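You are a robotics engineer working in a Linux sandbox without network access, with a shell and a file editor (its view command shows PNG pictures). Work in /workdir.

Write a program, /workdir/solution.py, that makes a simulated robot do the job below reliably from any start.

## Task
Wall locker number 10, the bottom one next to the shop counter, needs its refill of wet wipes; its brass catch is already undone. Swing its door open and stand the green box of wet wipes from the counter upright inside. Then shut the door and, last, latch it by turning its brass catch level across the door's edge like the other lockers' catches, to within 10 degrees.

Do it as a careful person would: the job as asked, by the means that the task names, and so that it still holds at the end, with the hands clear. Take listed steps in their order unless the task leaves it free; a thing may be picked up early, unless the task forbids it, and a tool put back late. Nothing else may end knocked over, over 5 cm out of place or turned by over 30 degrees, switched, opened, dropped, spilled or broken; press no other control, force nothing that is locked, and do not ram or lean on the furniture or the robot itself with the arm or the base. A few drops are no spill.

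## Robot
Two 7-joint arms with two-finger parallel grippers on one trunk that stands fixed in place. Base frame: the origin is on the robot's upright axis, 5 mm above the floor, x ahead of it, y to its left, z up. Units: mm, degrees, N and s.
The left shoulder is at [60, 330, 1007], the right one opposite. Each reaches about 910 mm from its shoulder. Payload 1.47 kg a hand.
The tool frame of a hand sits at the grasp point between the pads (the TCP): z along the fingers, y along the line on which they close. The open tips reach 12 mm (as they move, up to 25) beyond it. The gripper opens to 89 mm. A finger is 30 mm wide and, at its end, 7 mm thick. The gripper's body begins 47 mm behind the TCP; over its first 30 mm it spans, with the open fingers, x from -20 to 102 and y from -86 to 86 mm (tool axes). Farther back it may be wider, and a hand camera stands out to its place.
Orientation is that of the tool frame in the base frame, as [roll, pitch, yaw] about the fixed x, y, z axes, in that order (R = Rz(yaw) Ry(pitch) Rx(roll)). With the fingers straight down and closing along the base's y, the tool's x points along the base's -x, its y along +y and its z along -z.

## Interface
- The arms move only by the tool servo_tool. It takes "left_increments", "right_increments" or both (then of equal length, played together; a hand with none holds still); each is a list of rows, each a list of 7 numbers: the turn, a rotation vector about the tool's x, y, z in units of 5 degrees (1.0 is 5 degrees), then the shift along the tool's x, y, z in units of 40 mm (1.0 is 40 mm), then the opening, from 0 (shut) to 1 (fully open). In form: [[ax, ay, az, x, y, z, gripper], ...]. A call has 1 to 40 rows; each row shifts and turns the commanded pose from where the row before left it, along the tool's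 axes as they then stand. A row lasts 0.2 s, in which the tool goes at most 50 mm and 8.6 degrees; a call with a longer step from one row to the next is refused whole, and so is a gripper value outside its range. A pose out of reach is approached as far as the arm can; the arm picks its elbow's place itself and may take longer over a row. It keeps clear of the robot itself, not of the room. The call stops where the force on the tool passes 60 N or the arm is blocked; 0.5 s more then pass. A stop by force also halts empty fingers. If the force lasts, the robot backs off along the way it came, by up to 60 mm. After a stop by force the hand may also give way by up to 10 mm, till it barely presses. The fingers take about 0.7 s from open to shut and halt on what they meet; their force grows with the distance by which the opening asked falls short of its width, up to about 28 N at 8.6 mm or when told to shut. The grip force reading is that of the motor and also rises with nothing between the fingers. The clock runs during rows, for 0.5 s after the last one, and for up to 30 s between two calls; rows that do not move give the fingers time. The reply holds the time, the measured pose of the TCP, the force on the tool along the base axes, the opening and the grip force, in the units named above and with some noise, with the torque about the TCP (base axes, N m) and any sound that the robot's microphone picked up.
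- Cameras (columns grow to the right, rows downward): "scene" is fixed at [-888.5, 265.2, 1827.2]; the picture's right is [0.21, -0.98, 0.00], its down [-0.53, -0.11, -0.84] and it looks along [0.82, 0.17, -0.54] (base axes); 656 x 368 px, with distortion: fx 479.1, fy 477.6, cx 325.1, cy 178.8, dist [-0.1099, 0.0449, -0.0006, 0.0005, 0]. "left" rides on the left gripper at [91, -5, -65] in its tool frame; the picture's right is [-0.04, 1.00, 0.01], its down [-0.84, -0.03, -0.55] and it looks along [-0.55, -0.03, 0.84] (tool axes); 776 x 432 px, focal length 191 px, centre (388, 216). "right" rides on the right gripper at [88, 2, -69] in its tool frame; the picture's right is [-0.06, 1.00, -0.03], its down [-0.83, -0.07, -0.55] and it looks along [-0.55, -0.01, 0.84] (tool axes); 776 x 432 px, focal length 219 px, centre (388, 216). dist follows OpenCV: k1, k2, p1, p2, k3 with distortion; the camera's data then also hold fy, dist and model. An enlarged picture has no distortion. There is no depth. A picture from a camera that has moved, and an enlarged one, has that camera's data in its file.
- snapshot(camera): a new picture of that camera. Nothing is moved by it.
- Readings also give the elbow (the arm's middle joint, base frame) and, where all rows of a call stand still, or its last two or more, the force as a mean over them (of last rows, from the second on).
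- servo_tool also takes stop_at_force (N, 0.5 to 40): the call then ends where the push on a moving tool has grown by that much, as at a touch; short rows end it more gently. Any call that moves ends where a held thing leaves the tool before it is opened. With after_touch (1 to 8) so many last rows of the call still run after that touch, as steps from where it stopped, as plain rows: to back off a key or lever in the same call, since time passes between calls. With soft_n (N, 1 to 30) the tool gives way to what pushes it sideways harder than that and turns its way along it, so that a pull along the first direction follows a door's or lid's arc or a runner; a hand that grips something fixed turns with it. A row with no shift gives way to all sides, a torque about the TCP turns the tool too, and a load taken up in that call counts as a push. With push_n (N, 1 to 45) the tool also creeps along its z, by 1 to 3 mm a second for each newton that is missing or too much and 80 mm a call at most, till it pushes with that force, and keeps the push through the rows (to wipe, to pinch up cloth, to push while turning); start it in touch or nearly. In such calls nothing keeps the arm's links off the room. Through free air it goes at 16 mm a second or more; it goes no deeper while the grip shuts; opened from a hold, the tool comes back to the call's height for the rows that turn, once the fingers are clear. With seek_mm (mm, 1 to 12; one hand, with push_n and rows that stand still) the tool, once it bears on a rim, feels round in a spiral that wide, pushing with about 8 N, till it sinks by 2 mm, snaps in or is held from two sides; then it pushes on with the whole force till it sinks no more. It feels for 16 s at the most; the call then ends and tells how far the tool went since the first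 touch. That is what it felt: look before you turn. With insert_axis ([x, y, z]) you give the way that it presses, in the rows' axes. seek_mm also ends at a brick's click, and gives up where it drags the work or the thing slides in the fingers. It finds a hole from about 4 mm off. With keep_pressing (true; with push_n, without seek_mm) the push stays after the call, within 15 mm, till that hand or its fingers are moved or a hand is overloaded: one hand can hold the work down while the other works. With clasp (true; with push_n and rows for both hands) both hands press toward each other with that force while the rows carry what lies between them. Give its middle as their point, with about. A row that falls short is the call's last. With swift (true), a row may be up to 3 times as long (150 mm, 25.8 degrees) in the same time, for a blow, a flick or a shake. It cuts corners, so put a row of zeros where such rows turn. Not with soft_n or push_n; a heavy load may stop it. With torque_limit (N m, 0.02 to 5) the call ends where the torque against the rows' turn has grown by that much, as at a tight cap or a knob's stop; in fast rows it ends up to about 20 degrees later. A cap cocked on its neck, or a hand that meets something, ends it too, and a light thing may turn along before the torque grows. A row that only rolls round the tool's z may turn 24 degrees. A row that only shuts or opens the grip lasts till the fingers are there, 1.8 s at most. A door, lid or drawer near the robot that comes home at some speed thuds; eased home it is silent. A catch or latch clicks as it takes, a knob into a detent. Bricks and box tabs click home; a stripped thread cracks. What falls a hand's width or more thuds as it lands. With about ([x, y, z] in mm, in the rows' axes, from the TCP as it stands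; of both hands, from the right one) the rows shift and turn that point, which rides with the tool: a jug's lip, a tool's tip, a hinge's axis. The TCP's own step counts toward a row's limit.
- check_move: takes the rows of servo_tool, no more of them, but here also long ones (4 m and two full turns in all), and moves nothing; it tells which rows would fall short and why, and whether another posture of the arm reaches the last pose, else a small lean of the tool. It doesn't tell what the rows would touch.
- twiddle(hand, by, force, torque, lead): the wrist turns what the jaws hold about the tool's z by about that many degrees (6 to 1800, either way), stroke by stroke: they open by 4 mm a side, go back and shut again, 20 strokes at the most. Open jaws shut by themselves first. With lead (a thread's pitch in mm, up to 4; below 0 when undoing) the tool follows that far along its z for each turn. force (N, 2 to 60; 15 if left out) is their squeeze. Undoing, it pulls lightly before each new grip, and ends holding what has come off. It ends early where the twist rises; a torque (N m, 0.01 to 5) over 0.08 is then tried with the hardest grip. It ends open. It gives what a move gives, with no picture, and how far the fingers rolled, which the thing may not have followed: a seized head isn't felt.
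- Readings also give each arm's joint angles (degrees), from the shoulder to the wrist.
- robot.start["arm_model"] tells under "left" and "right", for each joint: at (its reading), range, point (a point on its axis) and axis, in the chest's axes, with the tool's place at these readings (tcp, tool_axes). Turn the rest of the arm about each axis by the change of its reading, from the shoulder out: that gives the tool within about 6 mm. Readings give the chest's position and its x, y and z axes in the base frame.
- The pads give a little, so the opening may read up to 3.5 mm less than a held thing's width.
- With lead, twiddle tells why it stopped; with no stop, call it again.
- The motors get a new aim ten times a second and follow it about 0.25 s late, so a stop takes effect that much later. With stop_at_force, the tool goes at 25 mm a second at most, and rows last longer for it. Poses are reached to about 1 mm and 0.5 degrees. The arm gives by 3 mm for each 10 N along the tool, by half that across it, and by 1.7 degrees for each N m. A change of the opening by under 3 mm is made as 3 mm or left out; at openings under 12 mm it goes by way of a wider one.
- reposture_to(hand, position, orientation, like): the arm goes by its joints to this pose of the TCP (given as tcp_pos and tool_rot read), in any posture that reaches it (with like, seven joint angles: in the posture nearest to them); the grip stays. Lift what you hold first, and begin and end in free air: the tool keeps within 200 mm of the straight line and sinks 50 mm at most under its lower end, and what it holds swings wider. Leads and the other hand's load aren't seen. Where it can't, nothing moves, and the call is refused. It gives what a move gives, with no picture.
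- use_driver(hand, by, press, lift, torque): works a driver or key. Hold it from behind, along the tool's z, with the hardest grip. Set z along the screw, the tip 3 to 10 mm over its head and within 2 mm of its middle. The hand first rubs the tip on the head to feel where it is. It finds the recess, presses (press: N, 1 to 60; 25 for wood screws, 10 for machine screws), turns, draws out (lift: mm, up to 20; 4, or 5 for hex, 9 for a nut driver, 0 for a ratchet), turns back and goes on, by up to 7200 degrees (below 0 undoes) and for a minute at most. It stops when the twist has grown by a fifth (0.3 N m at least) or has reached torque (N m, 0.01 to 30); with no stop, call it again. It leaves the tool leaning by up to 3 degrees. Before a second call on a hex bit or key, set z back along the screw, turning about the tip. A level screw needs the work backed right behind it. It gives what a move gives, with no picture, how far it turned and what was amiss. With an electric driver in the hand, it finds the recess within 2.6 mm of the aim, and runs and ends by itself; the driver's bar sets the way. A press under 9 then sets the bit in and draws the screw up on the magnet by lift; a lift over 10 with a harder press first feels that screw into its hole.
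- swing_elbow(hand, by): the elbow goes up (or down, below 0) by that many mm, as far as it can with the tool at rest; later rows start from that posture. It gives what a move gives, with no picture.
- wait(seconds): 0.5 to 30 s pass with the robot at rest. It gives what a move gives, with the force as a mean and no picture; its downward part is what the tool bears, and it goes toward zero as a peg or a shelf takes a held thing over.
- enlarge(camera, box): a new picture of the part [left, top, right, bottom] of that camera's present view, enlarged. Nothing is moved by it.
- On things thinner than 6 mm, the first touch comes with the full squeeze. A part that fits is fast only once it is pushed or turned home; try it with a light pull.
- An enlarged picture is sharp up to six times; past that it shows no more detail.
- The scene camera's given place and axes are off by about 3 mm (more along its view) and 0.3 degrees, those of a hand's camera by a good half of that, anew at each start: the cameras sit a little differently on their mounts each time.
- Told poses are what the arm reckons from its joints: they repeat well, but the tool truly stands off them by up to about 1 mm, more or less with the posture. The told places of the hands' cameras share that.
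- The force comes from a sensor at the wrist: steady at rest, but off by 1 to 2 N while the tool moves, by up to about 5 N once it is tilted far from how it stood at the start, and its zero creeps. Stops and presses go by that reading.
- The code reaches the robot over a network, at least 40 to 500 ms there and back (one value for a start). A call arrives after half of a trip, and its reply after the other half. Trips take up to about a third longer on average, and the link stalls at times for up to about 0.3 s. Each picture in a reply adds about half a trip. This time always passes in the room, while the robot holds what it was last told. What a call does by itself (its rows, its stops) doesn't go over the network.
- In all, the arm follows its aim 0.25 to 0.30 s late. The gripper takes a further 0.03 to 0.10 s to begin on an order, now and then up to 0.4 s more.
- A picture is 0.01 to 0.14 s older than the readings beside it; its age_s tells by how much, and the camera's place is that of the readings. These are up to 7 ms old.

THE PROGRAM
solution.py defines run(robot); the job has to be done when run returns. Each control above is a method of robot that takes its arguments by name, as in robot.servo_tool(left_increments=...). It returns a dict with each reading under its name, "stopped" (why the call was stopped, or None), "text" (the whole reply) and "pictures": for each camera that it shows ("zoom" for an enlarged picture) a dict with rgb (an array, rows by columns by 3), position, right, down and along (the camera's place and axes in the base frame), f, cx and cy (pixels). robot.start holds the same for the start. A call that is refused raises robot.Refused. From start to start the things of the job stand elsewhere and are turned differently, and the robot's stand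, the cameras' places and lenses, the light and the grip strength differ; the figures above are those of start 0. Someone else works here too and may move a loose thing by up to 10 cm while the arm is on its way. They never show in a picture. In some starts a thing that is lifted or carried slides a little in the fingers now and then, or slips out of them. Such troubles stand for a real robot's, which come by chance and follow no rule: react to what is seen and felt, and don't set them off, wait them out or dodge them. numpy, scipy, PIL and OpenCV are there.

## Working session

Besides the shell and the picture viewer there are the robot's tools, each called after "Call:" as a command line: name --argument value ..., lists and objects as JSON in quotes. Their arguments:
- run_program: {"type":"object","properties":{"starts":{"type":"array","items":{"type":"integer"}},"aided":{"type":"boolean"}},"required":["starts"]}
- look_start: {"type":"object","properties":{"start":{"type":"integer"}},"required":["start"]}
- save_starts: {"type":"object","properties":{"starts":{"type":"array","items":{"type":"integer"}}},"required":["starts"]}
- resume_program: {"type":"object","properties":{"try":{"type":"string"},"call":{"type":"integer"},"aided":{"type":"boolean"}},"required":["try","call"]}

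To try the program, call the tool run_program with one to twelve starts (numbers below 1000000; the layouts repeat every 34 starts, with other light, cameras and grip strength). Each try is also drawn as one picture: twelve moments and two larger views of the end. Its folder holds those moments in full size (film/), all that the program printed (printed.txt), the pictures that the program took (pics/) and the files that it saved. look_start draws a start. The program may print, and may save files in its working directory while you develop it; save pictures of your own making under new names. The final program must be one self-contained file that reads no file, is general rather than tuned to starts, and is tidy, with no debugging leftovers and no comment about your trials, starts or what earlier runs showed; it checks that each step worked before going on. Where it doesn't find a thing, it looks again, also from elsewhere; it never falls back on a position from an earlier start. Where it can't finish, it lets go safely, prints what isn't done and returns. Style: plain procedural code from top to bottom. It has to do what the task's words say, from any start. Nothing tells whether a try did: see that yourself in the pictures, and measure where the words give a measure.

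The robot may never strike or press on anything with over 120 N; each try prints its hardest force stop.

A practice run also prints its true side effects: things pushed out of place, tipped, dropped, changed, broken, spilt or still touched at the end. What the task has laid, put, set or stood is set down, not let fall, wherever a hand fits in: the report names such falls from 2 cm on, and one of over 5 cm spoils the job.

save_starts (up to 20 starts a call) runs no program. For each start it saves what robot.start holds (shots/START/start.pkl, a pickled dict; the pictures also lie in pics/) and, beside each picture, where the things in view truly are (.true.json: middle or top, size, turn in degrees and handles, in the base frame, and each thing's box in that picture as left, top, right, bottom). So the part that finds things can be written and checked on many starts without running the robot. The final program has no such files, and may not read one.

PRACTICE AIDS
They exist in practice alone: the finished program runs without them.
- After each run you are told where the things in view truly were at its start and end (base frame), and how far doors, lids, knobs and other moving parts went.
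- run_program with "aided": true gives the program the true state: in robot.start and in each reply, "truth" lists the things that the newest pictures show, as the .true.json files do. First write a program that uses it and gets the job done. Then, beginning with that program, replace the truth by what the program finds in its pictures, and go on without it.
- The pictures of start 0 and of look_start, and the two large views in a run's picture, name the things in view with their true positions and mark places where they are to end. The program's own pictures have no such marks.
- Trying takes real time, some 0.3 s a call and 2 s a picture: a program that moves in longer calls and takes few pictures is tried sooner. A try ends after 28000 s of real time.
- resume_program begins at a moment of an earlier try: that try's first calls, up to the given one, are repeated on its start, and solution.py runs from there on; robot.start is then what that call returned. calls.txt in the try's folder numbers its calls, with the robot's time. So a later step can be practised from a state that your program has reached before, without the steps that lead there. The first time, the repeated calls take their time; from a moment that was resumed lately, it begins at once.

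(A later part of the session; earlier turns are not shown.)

View /workdir/pics/r.png

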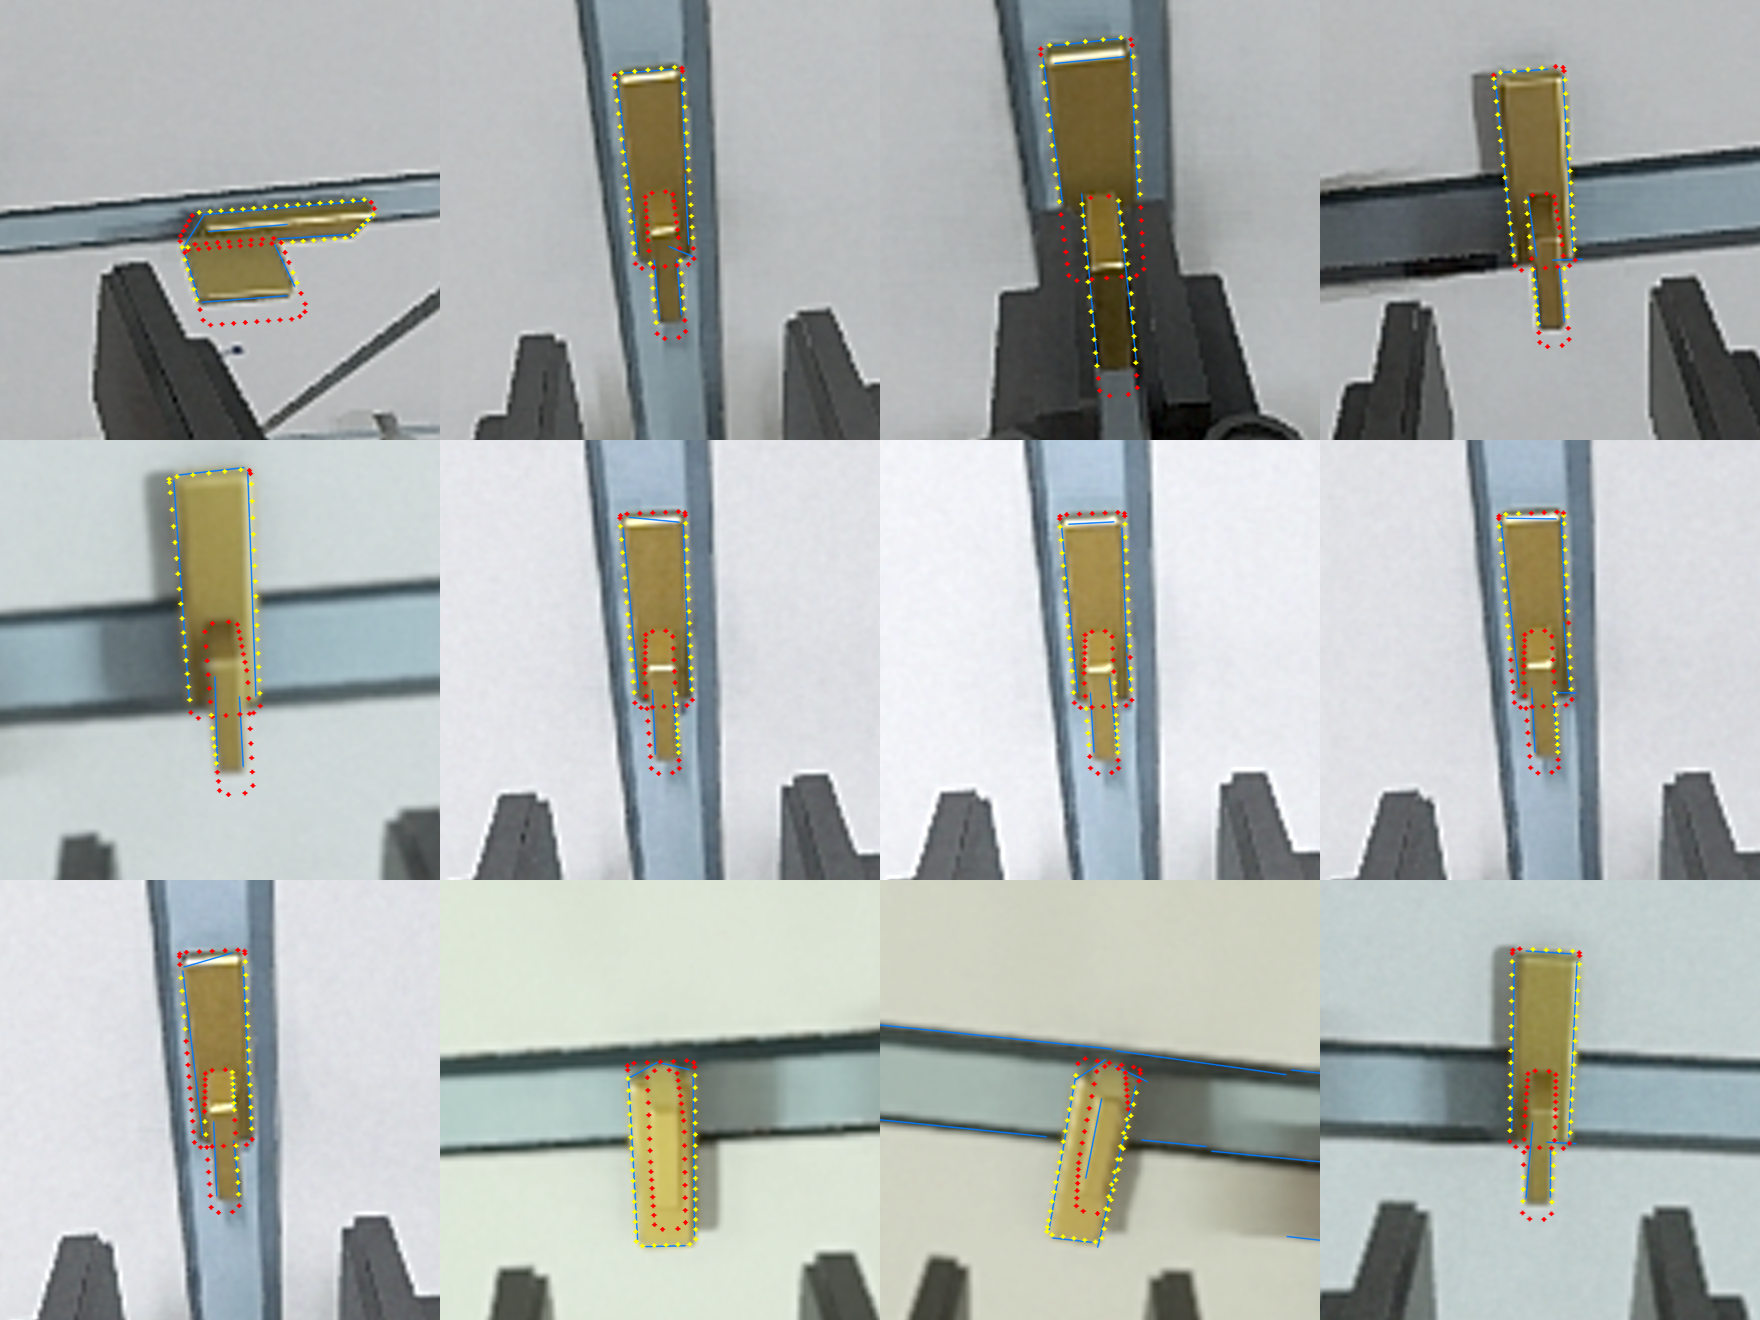

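```bash
cd /workdir && wc -l src/*.py dev/*.py && cat src/a_head.py src/b_kin.py
```

```text
   116 src/a_head.py
   321 src/b_kin.py
   160 src/c_move.py
   148 src/d_edges.py
    26 src/e_shapes.py
   243 src/g_box.py
   108 src/h_door.py
    48 src/i_main.py
    31 dev/aid.py
    91 dev/base.py
   138 dev/d_old.py
    15 dev/ds.py
    30 dev/e1.py
    64 dev/e2.py
    38 dev/e3.py
    24 dev/e4.py
    18 dev/e5.py
     7 dev/e6.py
    18 dev/e7.py
    14 dev/e8.py
    73 dev/fake.py
    25 dev/hs.py
    10 dev/m1.py
    14 dev/m2.py
     9 dev/off.py
     5 dev/rs.py
    38 dev/sph.py
    46 dev/spy.py
    18 dev/t1.py
    31 dev/t2.py
    11 dev/t3.py
     7 dev/t4.py
     6 dev/t5.py
     7 dev/t6.py
    20 dev/t7.py
    14 dev/t8.py
    15 dev/t9.py
    28 dev/v1.py
    18 dev/v2.py
    16 dev/v3.py
    22 dev/v4.py
    27 dev/v5.py
    19 dev/v6.py
    26 dev/v7.py
     9 dev/v8.py
    12 dev/v9.py
    18 dev/vz.py
    46 dev/w0.py
    15 dev/w1.py
    17 dev/w2.py
    19 dev/wrap.py
  2299 total
"""Put the box of wet wipes into wall locker 10, shut its door and latch it.

Lengths are in mm, angles in degrees, and poses are 4 x 4 matrices.
The locker frame has its origin at the foot of door 10's hinge, with x into
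the wall, y toward the counter and z up. job.site is its pose in the base frame.
"""
import itertools
from types import SimpleNamespace

import cv2
import numpy as np
from scipy.spatial import cKDTree
from scipy.spatial.transform import Rotation

HANDS = ("left", "right")
FULL_OPENING = 89.0
SLACK_GRIP, LIGHT_GRIP, FIRM_GRIP = 7.0, 9.5, 21.0  # in N
LINK_MARGINS = np.array([0, 10, 20, 20, 15, 10, 0])

# The shape of the lockers, in the locker frame.
DOOR_WIDTH, DOOR_THICKNESS = 266.0, 12.0
DOOR_BOTTOM, DOOR_TOP = -3.0, 225.0
COLUMN_PITCH, ROW_PITCH = 290.0, 240.0
KNOB = (-20.6, -228.2, 50.0)
CATCH = (-0.7, -277.2, 130.0)
LOCKER_FLOOR = 0.0
COUNTER_TOP = -156.0
DOOR_OPEN = 84.0

# Blocks that the arms keep out of, as (low corner, high corner).
ROOM_BLOCKS = [
    ((0, -850, 222), (300, 22, 1200)),          # lockers above number 10
    ((0, -850, -14), (300, -262, 222)),         # lockers beside it
    ((0, -4, -14), (300, 22, 222)),             # its outer wall
    ((10, -262, -14), (300, -4, 0)),            # its floor
    ((-30, -288, 275), (0, -214, 1200)),        # knobs and catches above it
    ((-30, -580, 35), (0, -504, 1200)),         # those of the middle column
    ((-30, -870, 35), (0, -794, 1200)),         # those of the far column
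    ((270, -2000, -1100), (400, 2000, 1200)),   # wall
    ((-2000, -1400, -1100), (300, -965, 1200)),  # shop shelves
    ((-2000, 120, -1100), (300, 900, -156)),    # counter
    ((-222, 297, -156), (200, 800, -52)),       # till
    ((-115, 275, -110), (70, 300, -68)),        # its drawer's handle
    ((-215, 325, -156), (200, 800, -18)),       # its front keys
    ((-215, 380, -156), (200, 800, 30)),        # its keyboard
    ((-215, 560, -156), (200, 800, 220)),       # its display
    ((-560, 135, -156), (-215, 440, -105)),     # card reader
    ((-2000, 135, -156), (-560, 900, -75)),     # tins and scales
    ((-2000, 400, -156), (-215, 900, -20)),     # things at the counter's back
    ((-1000, 330, -156), (-620, 900, 300)),     # press
]
OVER_COUNTER = ((-480, 115, -156), (200, 400, -20))  # where a loose box may turn up
BODY_BLOCKS = [
    ((-140, -470, 680), (180, 470, 742)),       # plate, in the base frame
    ((-140, -38, 740), (-62, 38, 1500)),        # mast
    ((-160, -100, 1470), (10, 100, 1620)),      # head
]


class Trouble(Exception):
    """A step did not work."""


class Slipped(Trouble):
    """The box has left the hand."""


# ---------------------------------------------------------------- geometry

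def shift(x=0.0, y=0.0, z=0.0):
    pose = np.eye(4)
    pose[:3, 3] = x, y, z
    return pose


def turn(axis, degrees):
    i, j = {"x": (1, 2), "y": (2, 0), "z": (0, 1)}[axis]
    cos, sin = np.cos(np.radians(degrees)), np.sin(np.radians(degrees))
    pose = np.eye(4)
    pose[i, i], pose[i, j], pose[j, i], pose[j, j] = cos, -sin, sin, cos
    return pose


def moved(pose, points):
    return np.asarray(points, float) @ pose[:3, :3].T + pose[:3, 3]


def unit(vectors):
    return vectors / (np.linalg.norm(vectors, axis=-1, keepdims=True) + 1e-12)


def step_between(a, b):
    """The shift and the rotation vector from pose a to pose b, in a's axes."""
    step = np.linalg.inv(a) @ b
    return step[:3, 3], np.degrees(Rotation.from_matrix(step[:3, :3]).as_rotvec())


def blend(a, b, count):
    """Evenly spaced poses after a, up to and including b."""
    way, rotation = step_between(a, b)
    poses = []
    for share in np.arange(1, count + 1) / count:
        step = shift(*way * share)
        step[:3, :3] = Rotation.from_rotvec(np.radians(rotation) * share).as_matrix()
        poses.append(a @ step)
    return poses


def corners(low, high):
    return np.array(list(itertools.product(*zip(low, high))), float)


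# The tool with its fingers along x and its camera on top.
LEVEL_TOOL = turn("y", 90) @ turn("z", 180)


# ---------------------------------------------------------------- arm model

def build_arm(start, hand):
    """Joint screws and a cover of balls (link, centre, radius) for one arm."""
    model = start["arm_model"][hand]
    chest = shift(*start["chest position"])
    chest[:3, :3] = np.array(start["chest axes"]).T
    points = moved(chest, model["point"])
    axes = unit(np.array(model["axis"]) @ chest[:3, :3].T)
    tool = shift(*model["tcp"])
    tool[:3, :3] = Rotation.from_matrix(np.array(model["tool_axes"]).T).as_matrix()
    tool = chest @ tool
    screws = np.zeros((7, 4, 4))
    screws[:, :3, :3] = np.cross(np.eye(3), axes[:, None])
    screws[:, :3, 3] = np.cross(points, axes)

    _, out2, upper, in4, fore, in6, along = axes * (1 if hand == "right" else -1)
    shoulder, elbow, wrist, flange = points[[1, 3, 5, 6]]
    root, knee = wrist - 342 * fore, flange - 97 * along
    balls = [
        (0, shoulder - (0, 0, 200), 58), (0, shoulder - (0, 0, 100), 56), (0, shoulder, 56),
        (1, shoulder + 50 * out2, 56), (1, shoulder + 90 * upper + 45 * out2, 56),
        (1, shoulder + 165 * upper + 15 * out2, 58), (2, shoulder + 240 * upper, 54),
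        (2, elbow + 12 * in4, 56), (3, elbow - 50 * in4, 56),
        (3, (elbow + root) / 2 + 65 * fore - 50 * in4, 56),
        (3, root + 135 * fore - 25 * in4, 66), (4, root + 200 * fore, 50),
        (4, root + 270 * fore - 35 * in6, 50), (4, wrist - 50 * in6, 50), (5, wrist, 54),
        (5, (wrist + knee) / 2, 54), (5, knee, 56), (5, knee + 50 * along, 48),
    ]
    link, centre, radius = (np.array(column) for column in zip(*balls))
    return SimpleNamespace(at=np.array(model["at"]), limits=np.array(model["range"]).T,
                           points=points, axes=axes, screws=screws, tool=tool,
                           link=link, centre=centre, radius=radius)


def link_motions(arm, joints):
    """For each row of joint angles, how each link has moved since the start."""
    angle = np.radians(joints - arm.at)[..., None, None]
    motions = (np.eye(4) + np.sin(angle) * arm.screws
               + (1 - np.cos(angle)) * (arm.screws @ arm.screws))
    for i in range(1, 7):
        motions[:, i] = motions[:, i - 1] @ motions[:, i]
    return motions


def tool_at(arm, joints):
    return link_motions(arm, joints[None])[0, 6] @ arm.tool


def reach(arm, joints, targets, rounds):
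    """Take each posture toward its target with the least joint motion, as the servo does."""
    joints = joints.copy()
    busy = np.arange(len(joints))
    for _ in range(rounds):
        motions = link_motions(arm, joints[busy])
        tools = motions[:, 6] @ arm.tool
        twist = targets[busy, :3, :3] @ tools[:, :3, :3].transpose(0, 2, 1)
        sines = (twist - twist.transpose(0, 2, 1))[:, [2, 0, 1], [1, 2, 0]] / 2
        angle = np.arctan2(np.linalg.norm(sines, axis=1), (np.trace(twist, 0, 1, 2) - 1) / 2)
        error = np.c_[(targets[busy, :3, 3] - tools[:, :3, 3]) / 300, unit(sines) * angle[:, None]]
        off = np.linalg.norm(error, axis=1) > 0.002
        busy, motions, tools, error = busy[off], motions[off], tools[off], error[off]
        if not len(busy):
            break
        axes = np.einsum("njab,jb->nja", motions[..., :3, :3], arm.axes)
        points = np.einsum("njab,jb->nja", motions[..., :3, :3], arm.points) + motions[..., :3, 3]
        rates = np.concatenate([np.cross(axes, tools[:, None, :3, 3] - points) / 300, axes], 2)
        gram = rates.transpose(0, 2, 1) @ rates + 0.001 * np.eye(6)
        step = np.degrees(rates @ np.linalg.solve(gram, error[..., None]))[..., 0]
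        step /= np.maximum(1, np.abs(step).max(1, keepdims=True) / 25)
        joints[busy] = (joints[busy] + step + 180) % 360 - 180
    arrived = np.ones(len(joints), bool)
    arrived[busy] = False
    return joints, arrived


def joint_room(arm, joints):
    """Degrees left to the nearest joint limit or to a fully stretched elbow."""
    to_limit = np.minimum(joints - arm.limits[0], arm.limits[1] - joints).min(-1)
    return np.minimum(to_limit, joints[..., 3] - 27)


def elbow_is_up(joints):
    """Whether a posture is of the kind that reposture_to finds reliably."""
    _, lean, swivel, _, _, wrist, _ = np.moveaxis(joints, -1, 0)
    return (lean > -38) & ((lean < 42) | (abs(swivel) < np.where(wrist > 10, 110, 60)))


def tip_reach(opening):
    """How far the finger tips stand beyond the TCP."""
    return 25 - 13 * (opening / FULL_OPENING) ** 2.5


def hand_balls(opening):
    """A cover of the gripper and its camera: x, y, z and radius in the tool frame."""
    tip, half = tip_reach(opening), opening / 2
    balls = [(-37, 0, -91, 25), (-37, 0, -110, 25), (93, 0, -80, 29), (62, 0, -106, 19),
             (0, 0, -150, 53), (0, 42, -165, 22)]
    for side in (1, -1):
        balls += [(7, side * (half + 3), tip - 8, 7), (-7, side * (half + 3), tip - 8, 7),
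                  (0, side * (half + 5), tip - 32, 16), (0, side * (half + 16), tip - 56, 18),
                  (0, side * (52 + 0.4 * half), -70, 19), (0, side * 25, -76, 34),
                  (0, side * 18, -110, 42)]
    return np.array(balls, float)


LOADED_HAND = np.r_[hand_balls(FULL_OPENING), [(0, 0, 45, 90)]]


def arm_balls(arm, joints, on_tool):
    """Centres, radii and link numbers of the balls round the arm and what it carries."""
    motions = link_motions(arm, joints)
    link = np.r_[arm.link, np.full(len(on_tool), 6)]
    rest = np.r_[arm.centre, moved(arm.tool, on_tool[:, :3])]
    centres = np.empty((len(joints), len(link), 3), np.float32)
    for i in range(7):
        centres[:, link == i] = (rest[link == i] @ motions[:, i, :3, :3].transpose(0, 2, 1)
                                 + motions[:, i, None, :3, 3])
    return centres, np.r_[arm.radius, on_tool[:, 3]].astype(np.float32), link


# ---------------------------------------------------------------- keeping clear

def joints_of(job, hand):
    return np.array(job.readings[hand + "_joint angles"], float)


def tool_of(job, hand):
    pose = shift(*job.readings[hand + "_tcp_pos"])
    pose[:3, :3] = Rotation.from_euler("xyz", job.readings[hand + "_tool_rot"], True).as_matrix()
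    return pose


def other(hand):
    return "left" if hand == "right" else "right"


def door_pose(job, angle):
    return job.site @ turn("z", -angle)


def box_pose(job):
    """job.box is given in the base frame, or in the tool frame of the hand that holds it."""
    return tool_of(job, job.holder) @ job.box if job.holder else job.box


def box_balls(job, pose):
    quarter = job.box_size * (0.25, 0, 0.25)
    centres = moved(pose, np.unique(corners(-quarter, quarter), axis=0))
    return np.c_[centres, np.full(4, np.linalg.norm(job.box_size / 2 - quarter))]


def obstacles(job, door=None, box=True, catch=True):
    """The blocks to keep out of, each as (pose, low corner, high corner)."""
    leaf = door_pose(job, job.door if door is None else door)
    blocks = [(job.site, *block) for block in ROOM_BLOCKS]
    blocks += [(np.eye(4), *block) for block in BODY_BLOCKS]
    blocks.append((leaf, (0, -DOOR_WIDTH, DOOR_BOTTOM), (DOOR_THICKNESS, 0, DOOR_TOP)))
    blocks.append((leaf @ shift(*KNOB), (-6, -9, -9), (20, 9, 9)))
    if catch:
        blocks.append((job.site @ shift(*CATCH), (-28, -8, -15), (0, 8, 38)))
    if box and job.box is not None:
        blocks.append((box_pose(job), -job.box_size / 2, job.box_size / 2))
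    return blocks


def ball_gaps(centres_a, radii_a, centres_b, radii_b):
    squares = ((centres_a ** 2).sum(-1)[..., None] + (centres_b ** 2).sum(-1)[..., None, :]
               - 2 * centres_a @ np.swapaxes(centres_b, -1, -2))
    return (np.sqrt(np.maximum(squares, 0)) - radii_a[:, None] - radii_b).min((1, 2))


def block_distance(points, blocks):
    """How far each point is from the nearest block."""
    flat = points.reshape(-1, 3).T.astype(np.float32)
    nearest = np.full(flat.shape[1], np.inf, np.float32)
    for pose, low, high in blocks:
        middle = moved(pose, np.add(low, high) / 2).astype(np.float32)
        half = (np.subtract(high, low) / 2).astype(np.float32)
        local = pose[:3, :3].T.astype(np.float32) @ (flat - middle[:, None])
        nearest = np.minimum(nearest, (np.maximum(np.abs(local) - half[:, None], 0) ** 2).sum(0))
    return np.sqrt(nearest).reshape(points.shape[:-1])


def clearance(job, hand, joints, blocks, on_tool, other_joints):
    """For each posture, the gap to spare to the room, the other arm and the arm itself."""
    centres, radii, link = arm_balls(job.arms[hand], joints, on_tool)
    free = link > 0
    margins = radii + LINK_MARGINS[link]
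    gaps = [(block_distance(centres[:, free], blocks) - margins[free]).min(1)]
    for outer, inner in ((link >= 3, link == 0), (link >= 5, link <= 2), (link == 6, link <= 4)):
        gaps.append(ball_gaps(centres[:, outer], radii[outer], centres[:, inner], radii[inner]))
    others, other_radii, other_link = arm_balls(job.arms[other(hand)], other_joints[None],
                                                hand_balls(FULL_OPENING))
    other_margins = other_radii + LINK_MARGINS[other_link]
    gaps.append(ball_gaps(centres[:, free], margins[free], others, other_margins))
    return np.min(gaps, 0)


def plan_parking(job, hand):
    """A folded posture that keeps an idle arm away from the work and the furniture."""
    start = job.arms[hand].at
    postures = np.array([(swing, lean, 0, bend, 0, 180 - lean - bend, start[6])
                         for swing in range(-70, 21, 10)
                         for lean, bend in ((-10, 65), (-20, 70), (-30, 85))], float)
    gaps = clearance(job, hand, postures, obstacles(job, door=60), LOADED_HAND,
                     joints_of(job, other(hand)))
    centres, radii, link = arm_balls(job.arms[hand], postures, LOADED_HAND)
    work = np.r_[moved(job.site, [(-200, -200, 150), (-250, 100, 150)]),
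                 [job.arms[other(hand)].points[1] + (100, 0, 250)]]
    away = np.linalg.norm(centres[:, link > 1, None] - work, axis=-1).min(1)
    score = (10 * np.minimum(gaps, 40) + np.minimum(away, 600).mean(1)
             - 0.3 * np.abs(postures - start).max(1))
    return postures[np.argmax(score)]


def plan_strokes(job, hand, options, stages, tries=14, other_joints=None, slack=0):
    """The ways in which a hand can follow one of several tool paths, the best first.

    An option is (poses, cost); a stage, one per pose, is (blocks, balls on the tool).
    The other arm counts as parked unless its joints are given.
    """
    arm, now = job.arms[hand], joints_of(job, hand)
    if other_joints is None:
        other_joints = job.parking[other(hand)]
    paths = np.array([poses for poses, _ in options]).reshape(-1, len(stages), 4, 4)
    knees = paths[..., :3, 3] - 247 * paths[..., :3, 2]
    within = np.flatnonzero(np.linalg.norm(knees - arm.points[1], axis=-1).max(1) < 725)
    for k, (blocks, on_tool) in enumerate(stages):
        tools = paths[within, k]
        centres = on_tool[:, :3] @ tools[:, :3, :3].transpose(0, 2, 1) + tools[:, None, :3, 3]
        within = within[(block_distance(centres, blocks) > on_tool[:, 3] - slack).all(1)]
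    if not len(within):
        return []
    which = np.repeat(within, tries)
    seeds = job.random.uniform((-70, -25, -80, 50, -170, -70, -170),
                               (70, 55, 80, 140, 170, 140, 170), (len(which), 7))
    ahead, aside, _ = (knees[which, 0] - arm.points[1]).T
    seeds[:, 0] += arm.axes[0, 2] * np.degrees(np.arctan2(aside, ahead))
    seeds[::tries] = now
    joints, good = reach(arm, seeds, paths[which, 0], 40)
    track = joints[:, None]
    for k in range(1, paths.shape[1] + 1):
        good &= joint_room(arm, joints) > 8 - slack
        which, track = which[good], track[good]
        if not len(which):
            return []
        if k < paths.shape[1]:
            joints, good = reach(arm, track[:, -1], paths[which, k], 10)
            good &= np.abs(joints - track[:, -1]).max(1) < 28
            track = np.concatenate([track, joints[:, None]], 1)
    gaps = np.zeros((len(which), 0))
    for k, (blocks, on_tool) in enumerate(stages):
        gap = clearance(job, hand, track[:, k], blocks, on_tool, other_joints) + slack
        which, track, gaps = which[gap > 0], track[gap > 0], np.c_[gaps, gap][gap > 0]
        if not len(which):
            return []
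    costs = (np.array([cost for _, cost in options])[which]
             + 1.0 * (25 - np.minimum(gaps, 25)).mean(1)
             + 1.0 * (10 - np.minimum(gaps.min(1), 10))
             + 1.0 * (28 - np.minimum(joint_room(arm, track).min(1), 28))
             + 0.5 * np.abs(np.diff(track, axis=1)).max((1, 2), initial=0)
             + 12 * (~elbow_is_up(track[:, [0, -1]])).sum(1)
             + 0.03 * np.linalg.norm(track[:, 0] - now, axis=1))
    return [SimpleNamespace(hand=hand, option=which[i], poses=paths[which[i]], track=track[i],
                            stages=stages, cost=costs[i]) for i in np.argsort(costs)]


def plan_travel(job, hand, goal, blocks, on_tool):
    """Postures that lead to the goal along clear straight lines of the joints, or None."""
    arm, others = job.arms[hand], joints_of(job, other(hand))
    ends = np.array([joints_of(job, hand), goal])
    end_gaps = clearance(job, hand, ends, blocks, on_tool, others)
    weights = np.array([1, 1.2, 0.8, 0.8, 0.4, 0.5, 0.2])

    def roomy(postures):
        from_ends = np.abs(postures[:, None] - ends).max(-1)
        wanted = np.minimum((end_gaps - 3 + 0.3 * from_ends).min(1), 15)
        return clearance(job, hand, postures, blocks, on_tool, others) >= wanted

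    def clear_lines(froms, tos):
        froms, tos = np.broadcast_arrays(np.atleast_2d(froms), np.atleast_2d(tos))
        clear = np.ones(len(froms), bool)
        for count in (2, 4, 8, 16, 32, 64, 128):
            open_ = np.flatnonzero(clear & (np.abs(tos - froms).max(1) > count * 1.2))
            if len(open_):
                share = np.arange(1, count, 2)[:, None, None] / count
                between = froms[open_] + share * (tos - froms)[open_]
                clear[open_] = roomy(between.reshape(-1, 7)).reshape(len(share), -1).all(0)
        return clear

    def length(route):
        return np.linalg.norm(np.diff(route, axis=0) * weights, axis=1).sum()

    def shortened(route):
        if len(route) < 3:
            return route
        skipped = np.flatnonzero(clear_lines(route[0], route[1:])).max(initial=0)
        return [route[0]] + shortened(route[1 + skipped:])

    if clear_lines(*ends)[0]:
        return [goal]
    trees = [[ends[0]]], [[goal]]
    for _ in range(12):
        tips = [np.array([branch[-1] for branch in tree]) for tree in trees]
        vias = np.concatenate([np.linspace(*ends, 200)] + [job.random.choice(t, 150) for t in tips])
        vias += job.random.normal(0, job.random.uniform(5, 40, (len(vias), 1)), vias.shape)
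        vias = vias[(joint_room(arm, vias) > 8) & elbow_is_up(vias) & roomy(vias)]
        grown = []
        for tree, tip in zip(trees, tips):
            parents = np.argmin(np.linalg.norm((vias[:, None] - tip) * weights, axis=-1)
                                + [0.3 * length(branch) for branch in tree], axis=1)
            grown.append({i: tree[parents[i]] + [vias[i]]
                          for i in np.flatnonzero(clear_lines(tip[parents], vias))})
            tree += grown[-1].values()
        routes = [grown[0][i] + grown[1][i][-2::-1] for i in grown[0] if i in grown[1]]
        if routes:
            return shortened(min(routes, key=length))[1:]
    return None
```

```bash
cd /workdir && cat src/c_move.py src/d_edges.py src/e_shapes.py
```

```text
# ---------------------------------------------------------------- moving

def note(job, reply):
    job.readings.update(reply)
    return reply


def force_on(job, hand):
    return np.array(job.readings[hand + "_wrist_force"], float)


def opening_of(job, hand):
    return float(np.clip(job.readings[hand + "_gripper_width"], 0, FULL_OPENING))


def servo(job, hand, rows, **limits):
    rows = [[*map(float, row), job.grip[hand] / FULL_OPENING] for row in rows]
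    return note(job, job.robot.servo_tool(**{hand + "_increments": rows}, **limits))


def set_grip(job, hand, opening):
    job.grip[hand] = float(opening)
    servo(job, hand, np.zeros((2, 6)))
    return opening_of(job, hand)


def glide(job, hand, poses, speed=100.0, **limits):
    """Move the tool through the poses at about that many mm/s. Returns why it stopped, if so."""
    here, rows = tool_of(job, hand), []
    for pose in poses:
        way, rotation = step_between(here, pose)
        count = max(np.linalg.norm(way) / (0.2 * speed),
                    np.linalg.norm(rotation) / min(0.08 * speed, 8))
        for there in blend(here, pose, int(count) + 1):
            way, rotation = step_between(here, there)
            rows.append([*rotation / 5, *way / 40])
            here = there
    for first in range(0, len(rows), 40):
        stopped = servo(job, hand, rows[first:first + 40], **limits)["stopped"]
        if stopped:
            return stopped
    return None


def hop(job, hand, posture):
    """Go to a posture near the present one. Returns why it stopped, if so."""
    arm = job.arms[hand]
    if elbow_is_up(posture):
        tool = tool_at(arm, posture)
        angles = Rotation.from_matrix(tool[:3, :3]).as_euler("xyz", True)
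        try:
            return note(job, job.robot.reposture_to(
                hand=hand, position=tool[:3, 3].tolist(), orientation=angles.tolist(),
                like=posture.tolist()))["stopped"]
        except job.robot.Refused:
            pass
    between = np.linspace(joints_of(job, hand), posture, 6)[1:]
    return glide(job, hand, [tool_at(arm, joints) for joints in between], speed=150)


def posture_gap(arm, first, second):
    """How far apart the links stand in two postures."""
    centres = arm_balls(arm, np.array([first, second]), hand_balls(FULL_OPENING))[0]
    return np.linalg.norm(centres[0] - centres[1], axis=1).max()


def follow_route(job, hand, route):
    """Go from posture to posture in short hops, for as long as the arm keeps to the route."""
    for goal in route:
        start = joints_of(job, hand)
        for posture in np.linspace(start, goal, int(np.abs(goal - start).max() / 35) + 2)[1:]:
            stopped = hop(job, hand, posture)
            check_hold(job)
            if stopped or posture_gap(job.arms[hand], joints_of(job, hand), posture) > 40:
                return


def squeeze(job, hand):
    """Close the jaws on the box step by step, since a full grip could crush it.

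    They stop at job.hold_force, or sooner if the box begins to give. False if they find nothing.
    """
    firm = 0
    for _ in range(40):
        opening, force = opening_of(job, hand), job.readings[hand + "_grip_force"]
        if opening < job.box_size[1] - 9:
            break
        if not firm and force > SLACK_GRIP and opening < job.box_size[1] + 1.5:
            firm = opening
        if force > SLACK_GRIP and (opening < firm - 2 or job.grip[hand] < opening - 9):
            job.bearable = 0.85 * force
        if force > min(job.hold_force, job.bearable):
            return True
        step = np.clip((job.hold_force - force) / 5, 0.5, 1.5)
        set_grip(job, hand, min(opening - 3.1, job.grip[hand] - step))
    return False


def check_hold(job):
    """Tighten a grip that has gone slack. Raises Slipped if the box has left the hand."""
    if (job.holder and job.readings[job.holder + "_grip_force"]
            < 0.7 * min(job.hold_force, job.bearable) and not squeeze(job, job.holder)):
        job.box, job.holder = box_pose(job), None
        raise Slipped("the box slipped out of the hand")


def travel(job, hand, goal):
    """Bring an arm to a posture round everything known to be in the way."""
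    on_tool, blocks = hand_balls(opening_of(job, hand)), obstacles(job, box=job.holder != hand)
    if job.holder == hand:
        on_tool = np.r_[on_tool, box_balls(job, job.box)]
    elif not job.holder:
        blocks.append((job.site, *OVER_COUNTER))
    for _ in range(8):
        route = plan_travel(job, hand, goal, blocks, on_tool)
        if route is None:
            return False
        follow_route(job, hand, route)
        way, rotation = step_between(tool_of(job, hand), tool_at(job.arms[hand], goal))
        if np.linalg.norm(way) < 10 and np.linalg.norm(rotation) < 4:
            return True
    return False


def park(job, hand):
    parked = posture_gap(job.arms[hand], joints_of(job, hand), job.parking[hand]) <= 40
    return parked or travel(job, hand, job.parking[hand])


def best_first(strokes):
    return sorted(strokes, key=lambda stroke: stroke.cost)


def go_to_start(job, stroke):
    """Bring a hand to where its stroke begins. The other arm is parked if it is in the way."""
    hand, idle = stroke.hand, other(stroke.hand)
    swept, radii, _ = arm_balls(job.arms[hand], stroke.track, LOADED_HAND)
    resting, _, _ = arm_balls(job.arms[idle], joints_of(job, idle)[None], LOADED_HAND)
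    if ball_gaps(swept, radii, resting, radii).min() > 60 and travel(job, hand, stroke.track[0]):
        return True
    return ((park(job, idle) or park(job, hand) and park(job, idle))
            and travel(job, hand, stroke.track[0]))


def line_up(job, strokes, purpose, opening=None):
    """Go to the start of the best stroke that can be reached and followed."""
    for stroke in best_first(strokes)[:12]:
        if opening is not None and job.grip[stroke.hand] != opening:
            set_grip(job, stroke.hand, opening)
        if go_to_start(job, stroke) and can_follow(job, stroke.hand, stroke.poses, stroke.stages):
            return stroke
    raise Trouble(f"found no clear way to {purpose}")


def can_follow(job, hand, poses, stages):
    """Whether the hand can go through these poses from its present posture."""
    return bool(plan_strokes(job, hand, [(poses, 0)], stages, tries=1, slack=6,
                             other_joints=joints_of(job, other(hand))))


# ---------------------------------------------------------------- fitting outlines to pictures

SIDES = dict(zip(("+x", "+y", "+z", "-x", "-y", "-z"), np.r_[np.eye(3), -np.eye(3)]))
FREEDOMS = ("x", "y", "z", "roll", "pitch", "yaw", "length", "thickness")
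HEADING_SCALE = 40  # pixels of distance that count as much as a radian between two edges


def paleness(red, green, blue):
    return np.minimum(red, green)


def darkness(red, green, blue):
    return 255 - (red + green + blue) / 2


def greenness(red, green, blue):
    shade = 500 * (green - np.maximum(red, blue)) / (green + 60)
    return cv2.morphologyEx(shade, cv2.MORPH_CLOSE, np.ones((5, 5)))  # closes up small print


def brassiness(red, green, blue):
    return 300 * (np.minimum(red, green) - blue) / (green + 60)


def edge_view(picture, shade):
    """A picture's camera and the straight edges that it shows in one shade."""
    lens = np.array([[picture["f"], 0, picture["cx"] - 0.5],
                     [0, picture.get("fy", picture["f"]), picture["cy"] - 0.5], [0, 0, 1]])
    axes = np.array([picture[name] for name in ("right", "down", "along")])
    image = np.clip(shade(*np.moveaxis(picture["rgb"].astype(float), 2, 0)), 0, 255)
    if picture.get("dist") is not None:
        image = cv2.undistort(image, lens, np.array(picture["dist"], float))
    found = cv2.createLineSegmentDetector().detect(image.astype(np.uint8))[0]
    lines = np.reshape([] if found is None else found, (-1, 2, 2)).astype(float)
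    lines = lines[np.linalg.norm(lines[:, 1] - lines[:, 0], axis=1) > 6]
    dots = [np.full((1, 4), 1e4)]
    for first, last in lines:
        heading = HEADING_SCALE * unit(last - first)
        dots.append(np.linspace([*first, *heading], [*last, *heading],
                                int(np.linalg.norm(last - first)) + 1))
    return SimpleNamespace(camera=lens @ np.c_[axes, -axes @ picture["position"]], lines=lines,
                           eye=np.r_[picture["position"], 1], focal=picture["f"], image=image,
                           edges=cKDTree(np.concatenate(dots)))


def rims(low, high, faces, spacing, alike=""):
    """Short pieces of the rims of a block's faces: place, extent, own face and neighbouring face.

    A piece shows when its own face does, unless its neighbour looks alike and shows too.
    """
    middle, half, pieces = np.add(low, high) / 2, np.subtract(high, low) / 2, []
    for face, beside in itertools.product(faces.split(), SIDES):
        along = np.cross(SIDES[face], SIDES[beside]) * half
        count = int(np.ceil(2 * np.linalg.norm(along) / spacing))
        corner = middle + (SIDES[face] + SIDES[beside]) * half - along
        pieces += [(corner + along * (2 * k + 1) / count, 2 * along / count, SIDES[face],
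                    SIDES[beside] * (beside in alike)) for k in range(count)]
    return np.array(pieces)


def outline_of(shade, *parts, grazing=0.0):
    """Rims that stand out in a shade. A face seen flatter than grazing (a sine) doesn't show."""
    places, extents, faces, neighbours = np.concatenate(parts).transpose(1, 0, 2)
    return SimpleNamespace(shade=shade, places=places, extents=extents, faces=faces,
                           neighbours=neighbours, grazing=grazing)


def project(view, poses, points):
    """Where the points appear at each pose, and how far ahead of the camera they are."""
    seen = np.c_[points, np.ones(len(points))] @ np.swapaxes(view.camera @ poses, -1, -2)
    return seen[..., :2] / np.maximum(seen[..., 2:], 1), seen[..., 2]


def match(view, outline, poses, tolerance):
    """Pair the outline's pieces with edges up to that many mm away.

    Gives, for each pose and piece, its weight, how well it is matched, and the edge's dot.
    """
    spots, depth = project(view, poses, outline.places)
    strokes = project(view, poses, outline.places + outline.extents / 2)[0] - spots
    sight = unit(((np.linalg.inv(poses) @ view.eye)[:, None, :3] - outline.places)
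                 * np.linalg.norm(poses[:, :3, :3], axis=1, keepdims=True))
    shown = (((sight * outline.faces).sum(-1) > outline.grazing)
             & ((sight * outline.neighbours).sum(-1) <= 1.5 * outline.grazing) & (depth > 20)
             & ((spots > 2) & (spots < np.array(view.image.shape[::-1]) - 3)).all(-1))
    radius = np.clip(tolerance * view.focal / np.maximum(depth, 20), 2, 40)
    nearest = np.zeros(shown.shape, int)
    nearest[shown] = view.edges.query(np.c_[spots[shown], HEADING_SCALE * unit(strokes[shown])],
                                      distance_upper_bound=radius[shown].max(initial=0) + 12)[1]
    dots = view.edges.data[nearest % view.edges.n]
    miss = (((dots[..., :2] - spots) ** 2).sum(-1) / radius ** 2
            + ((dots[..., 2:] / HEADING_SCALE - unit(strokes)) ** 2).sum(-1) / 0.25 ** 2)
    return shown * np.sqrt(np.linalg.norm(strokes, axis=-1)), np.maximum(1 - miss, 0) ** 2, dots


def varied(frame, shape, changes):
    """Poses of a thing that sits in the frame with that shape, after each row of changes."""
    motions = np.tile(np.eye(4), (len(changes), 1, 1))
    motions[:, :3, :3] = Rotation.from_rotvec(np.radians(changes[:, 3:6])).as_matrix()
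    motions[:, :3, 3] = changes[:, :3]
    poses = frame @ motions @ shape
    poses[:, :3, :3] *= 1 + changes[:, None, [6, 7, 6]] / 100
    return poses


def trials(**ranges):
    """Every combination of the given changes."""
    return np.array(list(itertools.product(*[ranges.get(name, [0.0]) for name in FREEDOMS])))


def agreement(views, outline, poses, tolerance):
    """For each pose, a score and the share of the outline in view that is matched."""
    pairs = [match(view, outline, poses, tolerance) for view in views]
    shown = sum(weight.sum(1) for weight, _, _ in pairs)
    found = sum((weight * good).sum(1) for weight, good, _ in pairs)
    return found - 0.2 * shown, found / (shown + 10)


def fit(pictures, outline, frame, guesses, tolerances, shape=np.eye(4), **spreads):
    """Find the pose at which an outline agrees best with the pictures.

    The best few guesses are refined by least squares while the tolerance shrinks.
    The spreads tell how far each freedom is expected to change, in mm, degrees or percent.
    """
    views = [edge_view(picture, outline.shade) for picture in pictures]
    spread = np.array([spreads.get(name, 1e-6) for name in FREEDOMS])
    scores = [agreement(views, outline, varied(frame, shape, part), tolerances[0])[0]
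              for part in np.array_split(guesses, len(guesses) // 500 + 1)]
    changes = guesses[np.argsort(-np.concatenate(scores))[:30]]
    for tolerance in np.pad(np.geomspace(*tolerances, 10), (0, 4), "edge"):
        poses = varied(frame, shape, changes)
        probes = np.array([varied(frame, shape, changes + step / 100) for step in np.diag(spread)])
        stiffness, pull = np.eye(8), -changes / spread
        for view in views:
            weight, good, dots = match(view, outline, poses, tolerance)
            across = unit(dots[..., [3, 2]] * (1, -1)) * np.sqrt(weight * good / 4)[..., None]
            spots = project(view, poses, outline.places)[0]
            rates = 100 * ((project(view, probes, outline.places)[0] - spots) * across).sum(-1)
            stiffness = stiffness + np.einsum("ikn,jkn->kij", rates, rates)
            pull = pull + np.einsum("ikn,kn->ki", rates, ((dots[..., :2] - spots) * across).sum(-1))
        changes = changes + spread * np.linalg.solve(stiffness, pull[..., None])[..., 0]
    poses = varied(frame, shape, changes)
    scores, shares = agreement(views, outline, poses, tolerances[1])
    best = np.argmax(scores - ((changes / spread) ** 2).sum(1) / 2)
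    return SimpleNamespace(pose=poses[best], share=shares[best], score=scores[best],
                           **dict(zip(FREEDOMS, changes[best])))


# ---------------------------------------------------------------- what things look like

def door_rims(column, row, spacing):
    hinge = np.array([0, -COLUMN_PITCH * column, ROW_PITCH * row])
    return rims(hinge + (0.5, -264.2, -3.4), hinge + (12, -0.6, 225.4), "-x", spacing)


EVERY_SIDE = " ".join(SIDES)
FINGERS = outline_of(darkness, *[rims((-14.6, y, -26.3), (14.4, y + 8.3, 10.8), "+x +y -y", 4,
                                      EVERY_SIDE) for y in (44.4, -52.7)])
ALL_DOORS = outline_of(paleness, *[door_rims(*place, 45) for place in np.ndindex(3, 3)])
OTHER_DOORS = outline_of(paleness, *[door_rims(*place, 20) for place in np.ndindex(3, 3)][1:])
DOOR_TEN = outline_of(paleness, door_rims(0, 0, 12))
BRASS_CATCH = outline_of(
    brassiness,
    rims((-4.5, -10, -7), (-0.5, 37, 7), "-x +y -y +z -z", 3, EVERY_SIDE),    # bar
    rims((-29, -12, -3), (-8, 12, 3), "-x +y -y +z -z", 3, EVERY_SIDE))       # fin
WIPES_BOX = outline_of(  # in shares of the box's size
    greenness,
    rims((-0.49, -0.49, 0.33), (0.49, 0.49, 0.5), "+z +y -y", 0.09, "+x -x +y -y +z"),
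    rims((-0.49, -0.49, -0.48), (0.49, 0.49, -0.36), "-z +y -y", 0.09, "+x -x +y -y -z"),
    rims((-0.49, -0.49, -0.48), (0.49, 0.49, 0.5), "+x -x", 0.09, "+z -z"),
    rims((-0.49, 0.364, -0.4), (0.49, -0.364, -0.208), "+x -x", 0.09),  # bar code, inside out
    grazing=0.16)
```

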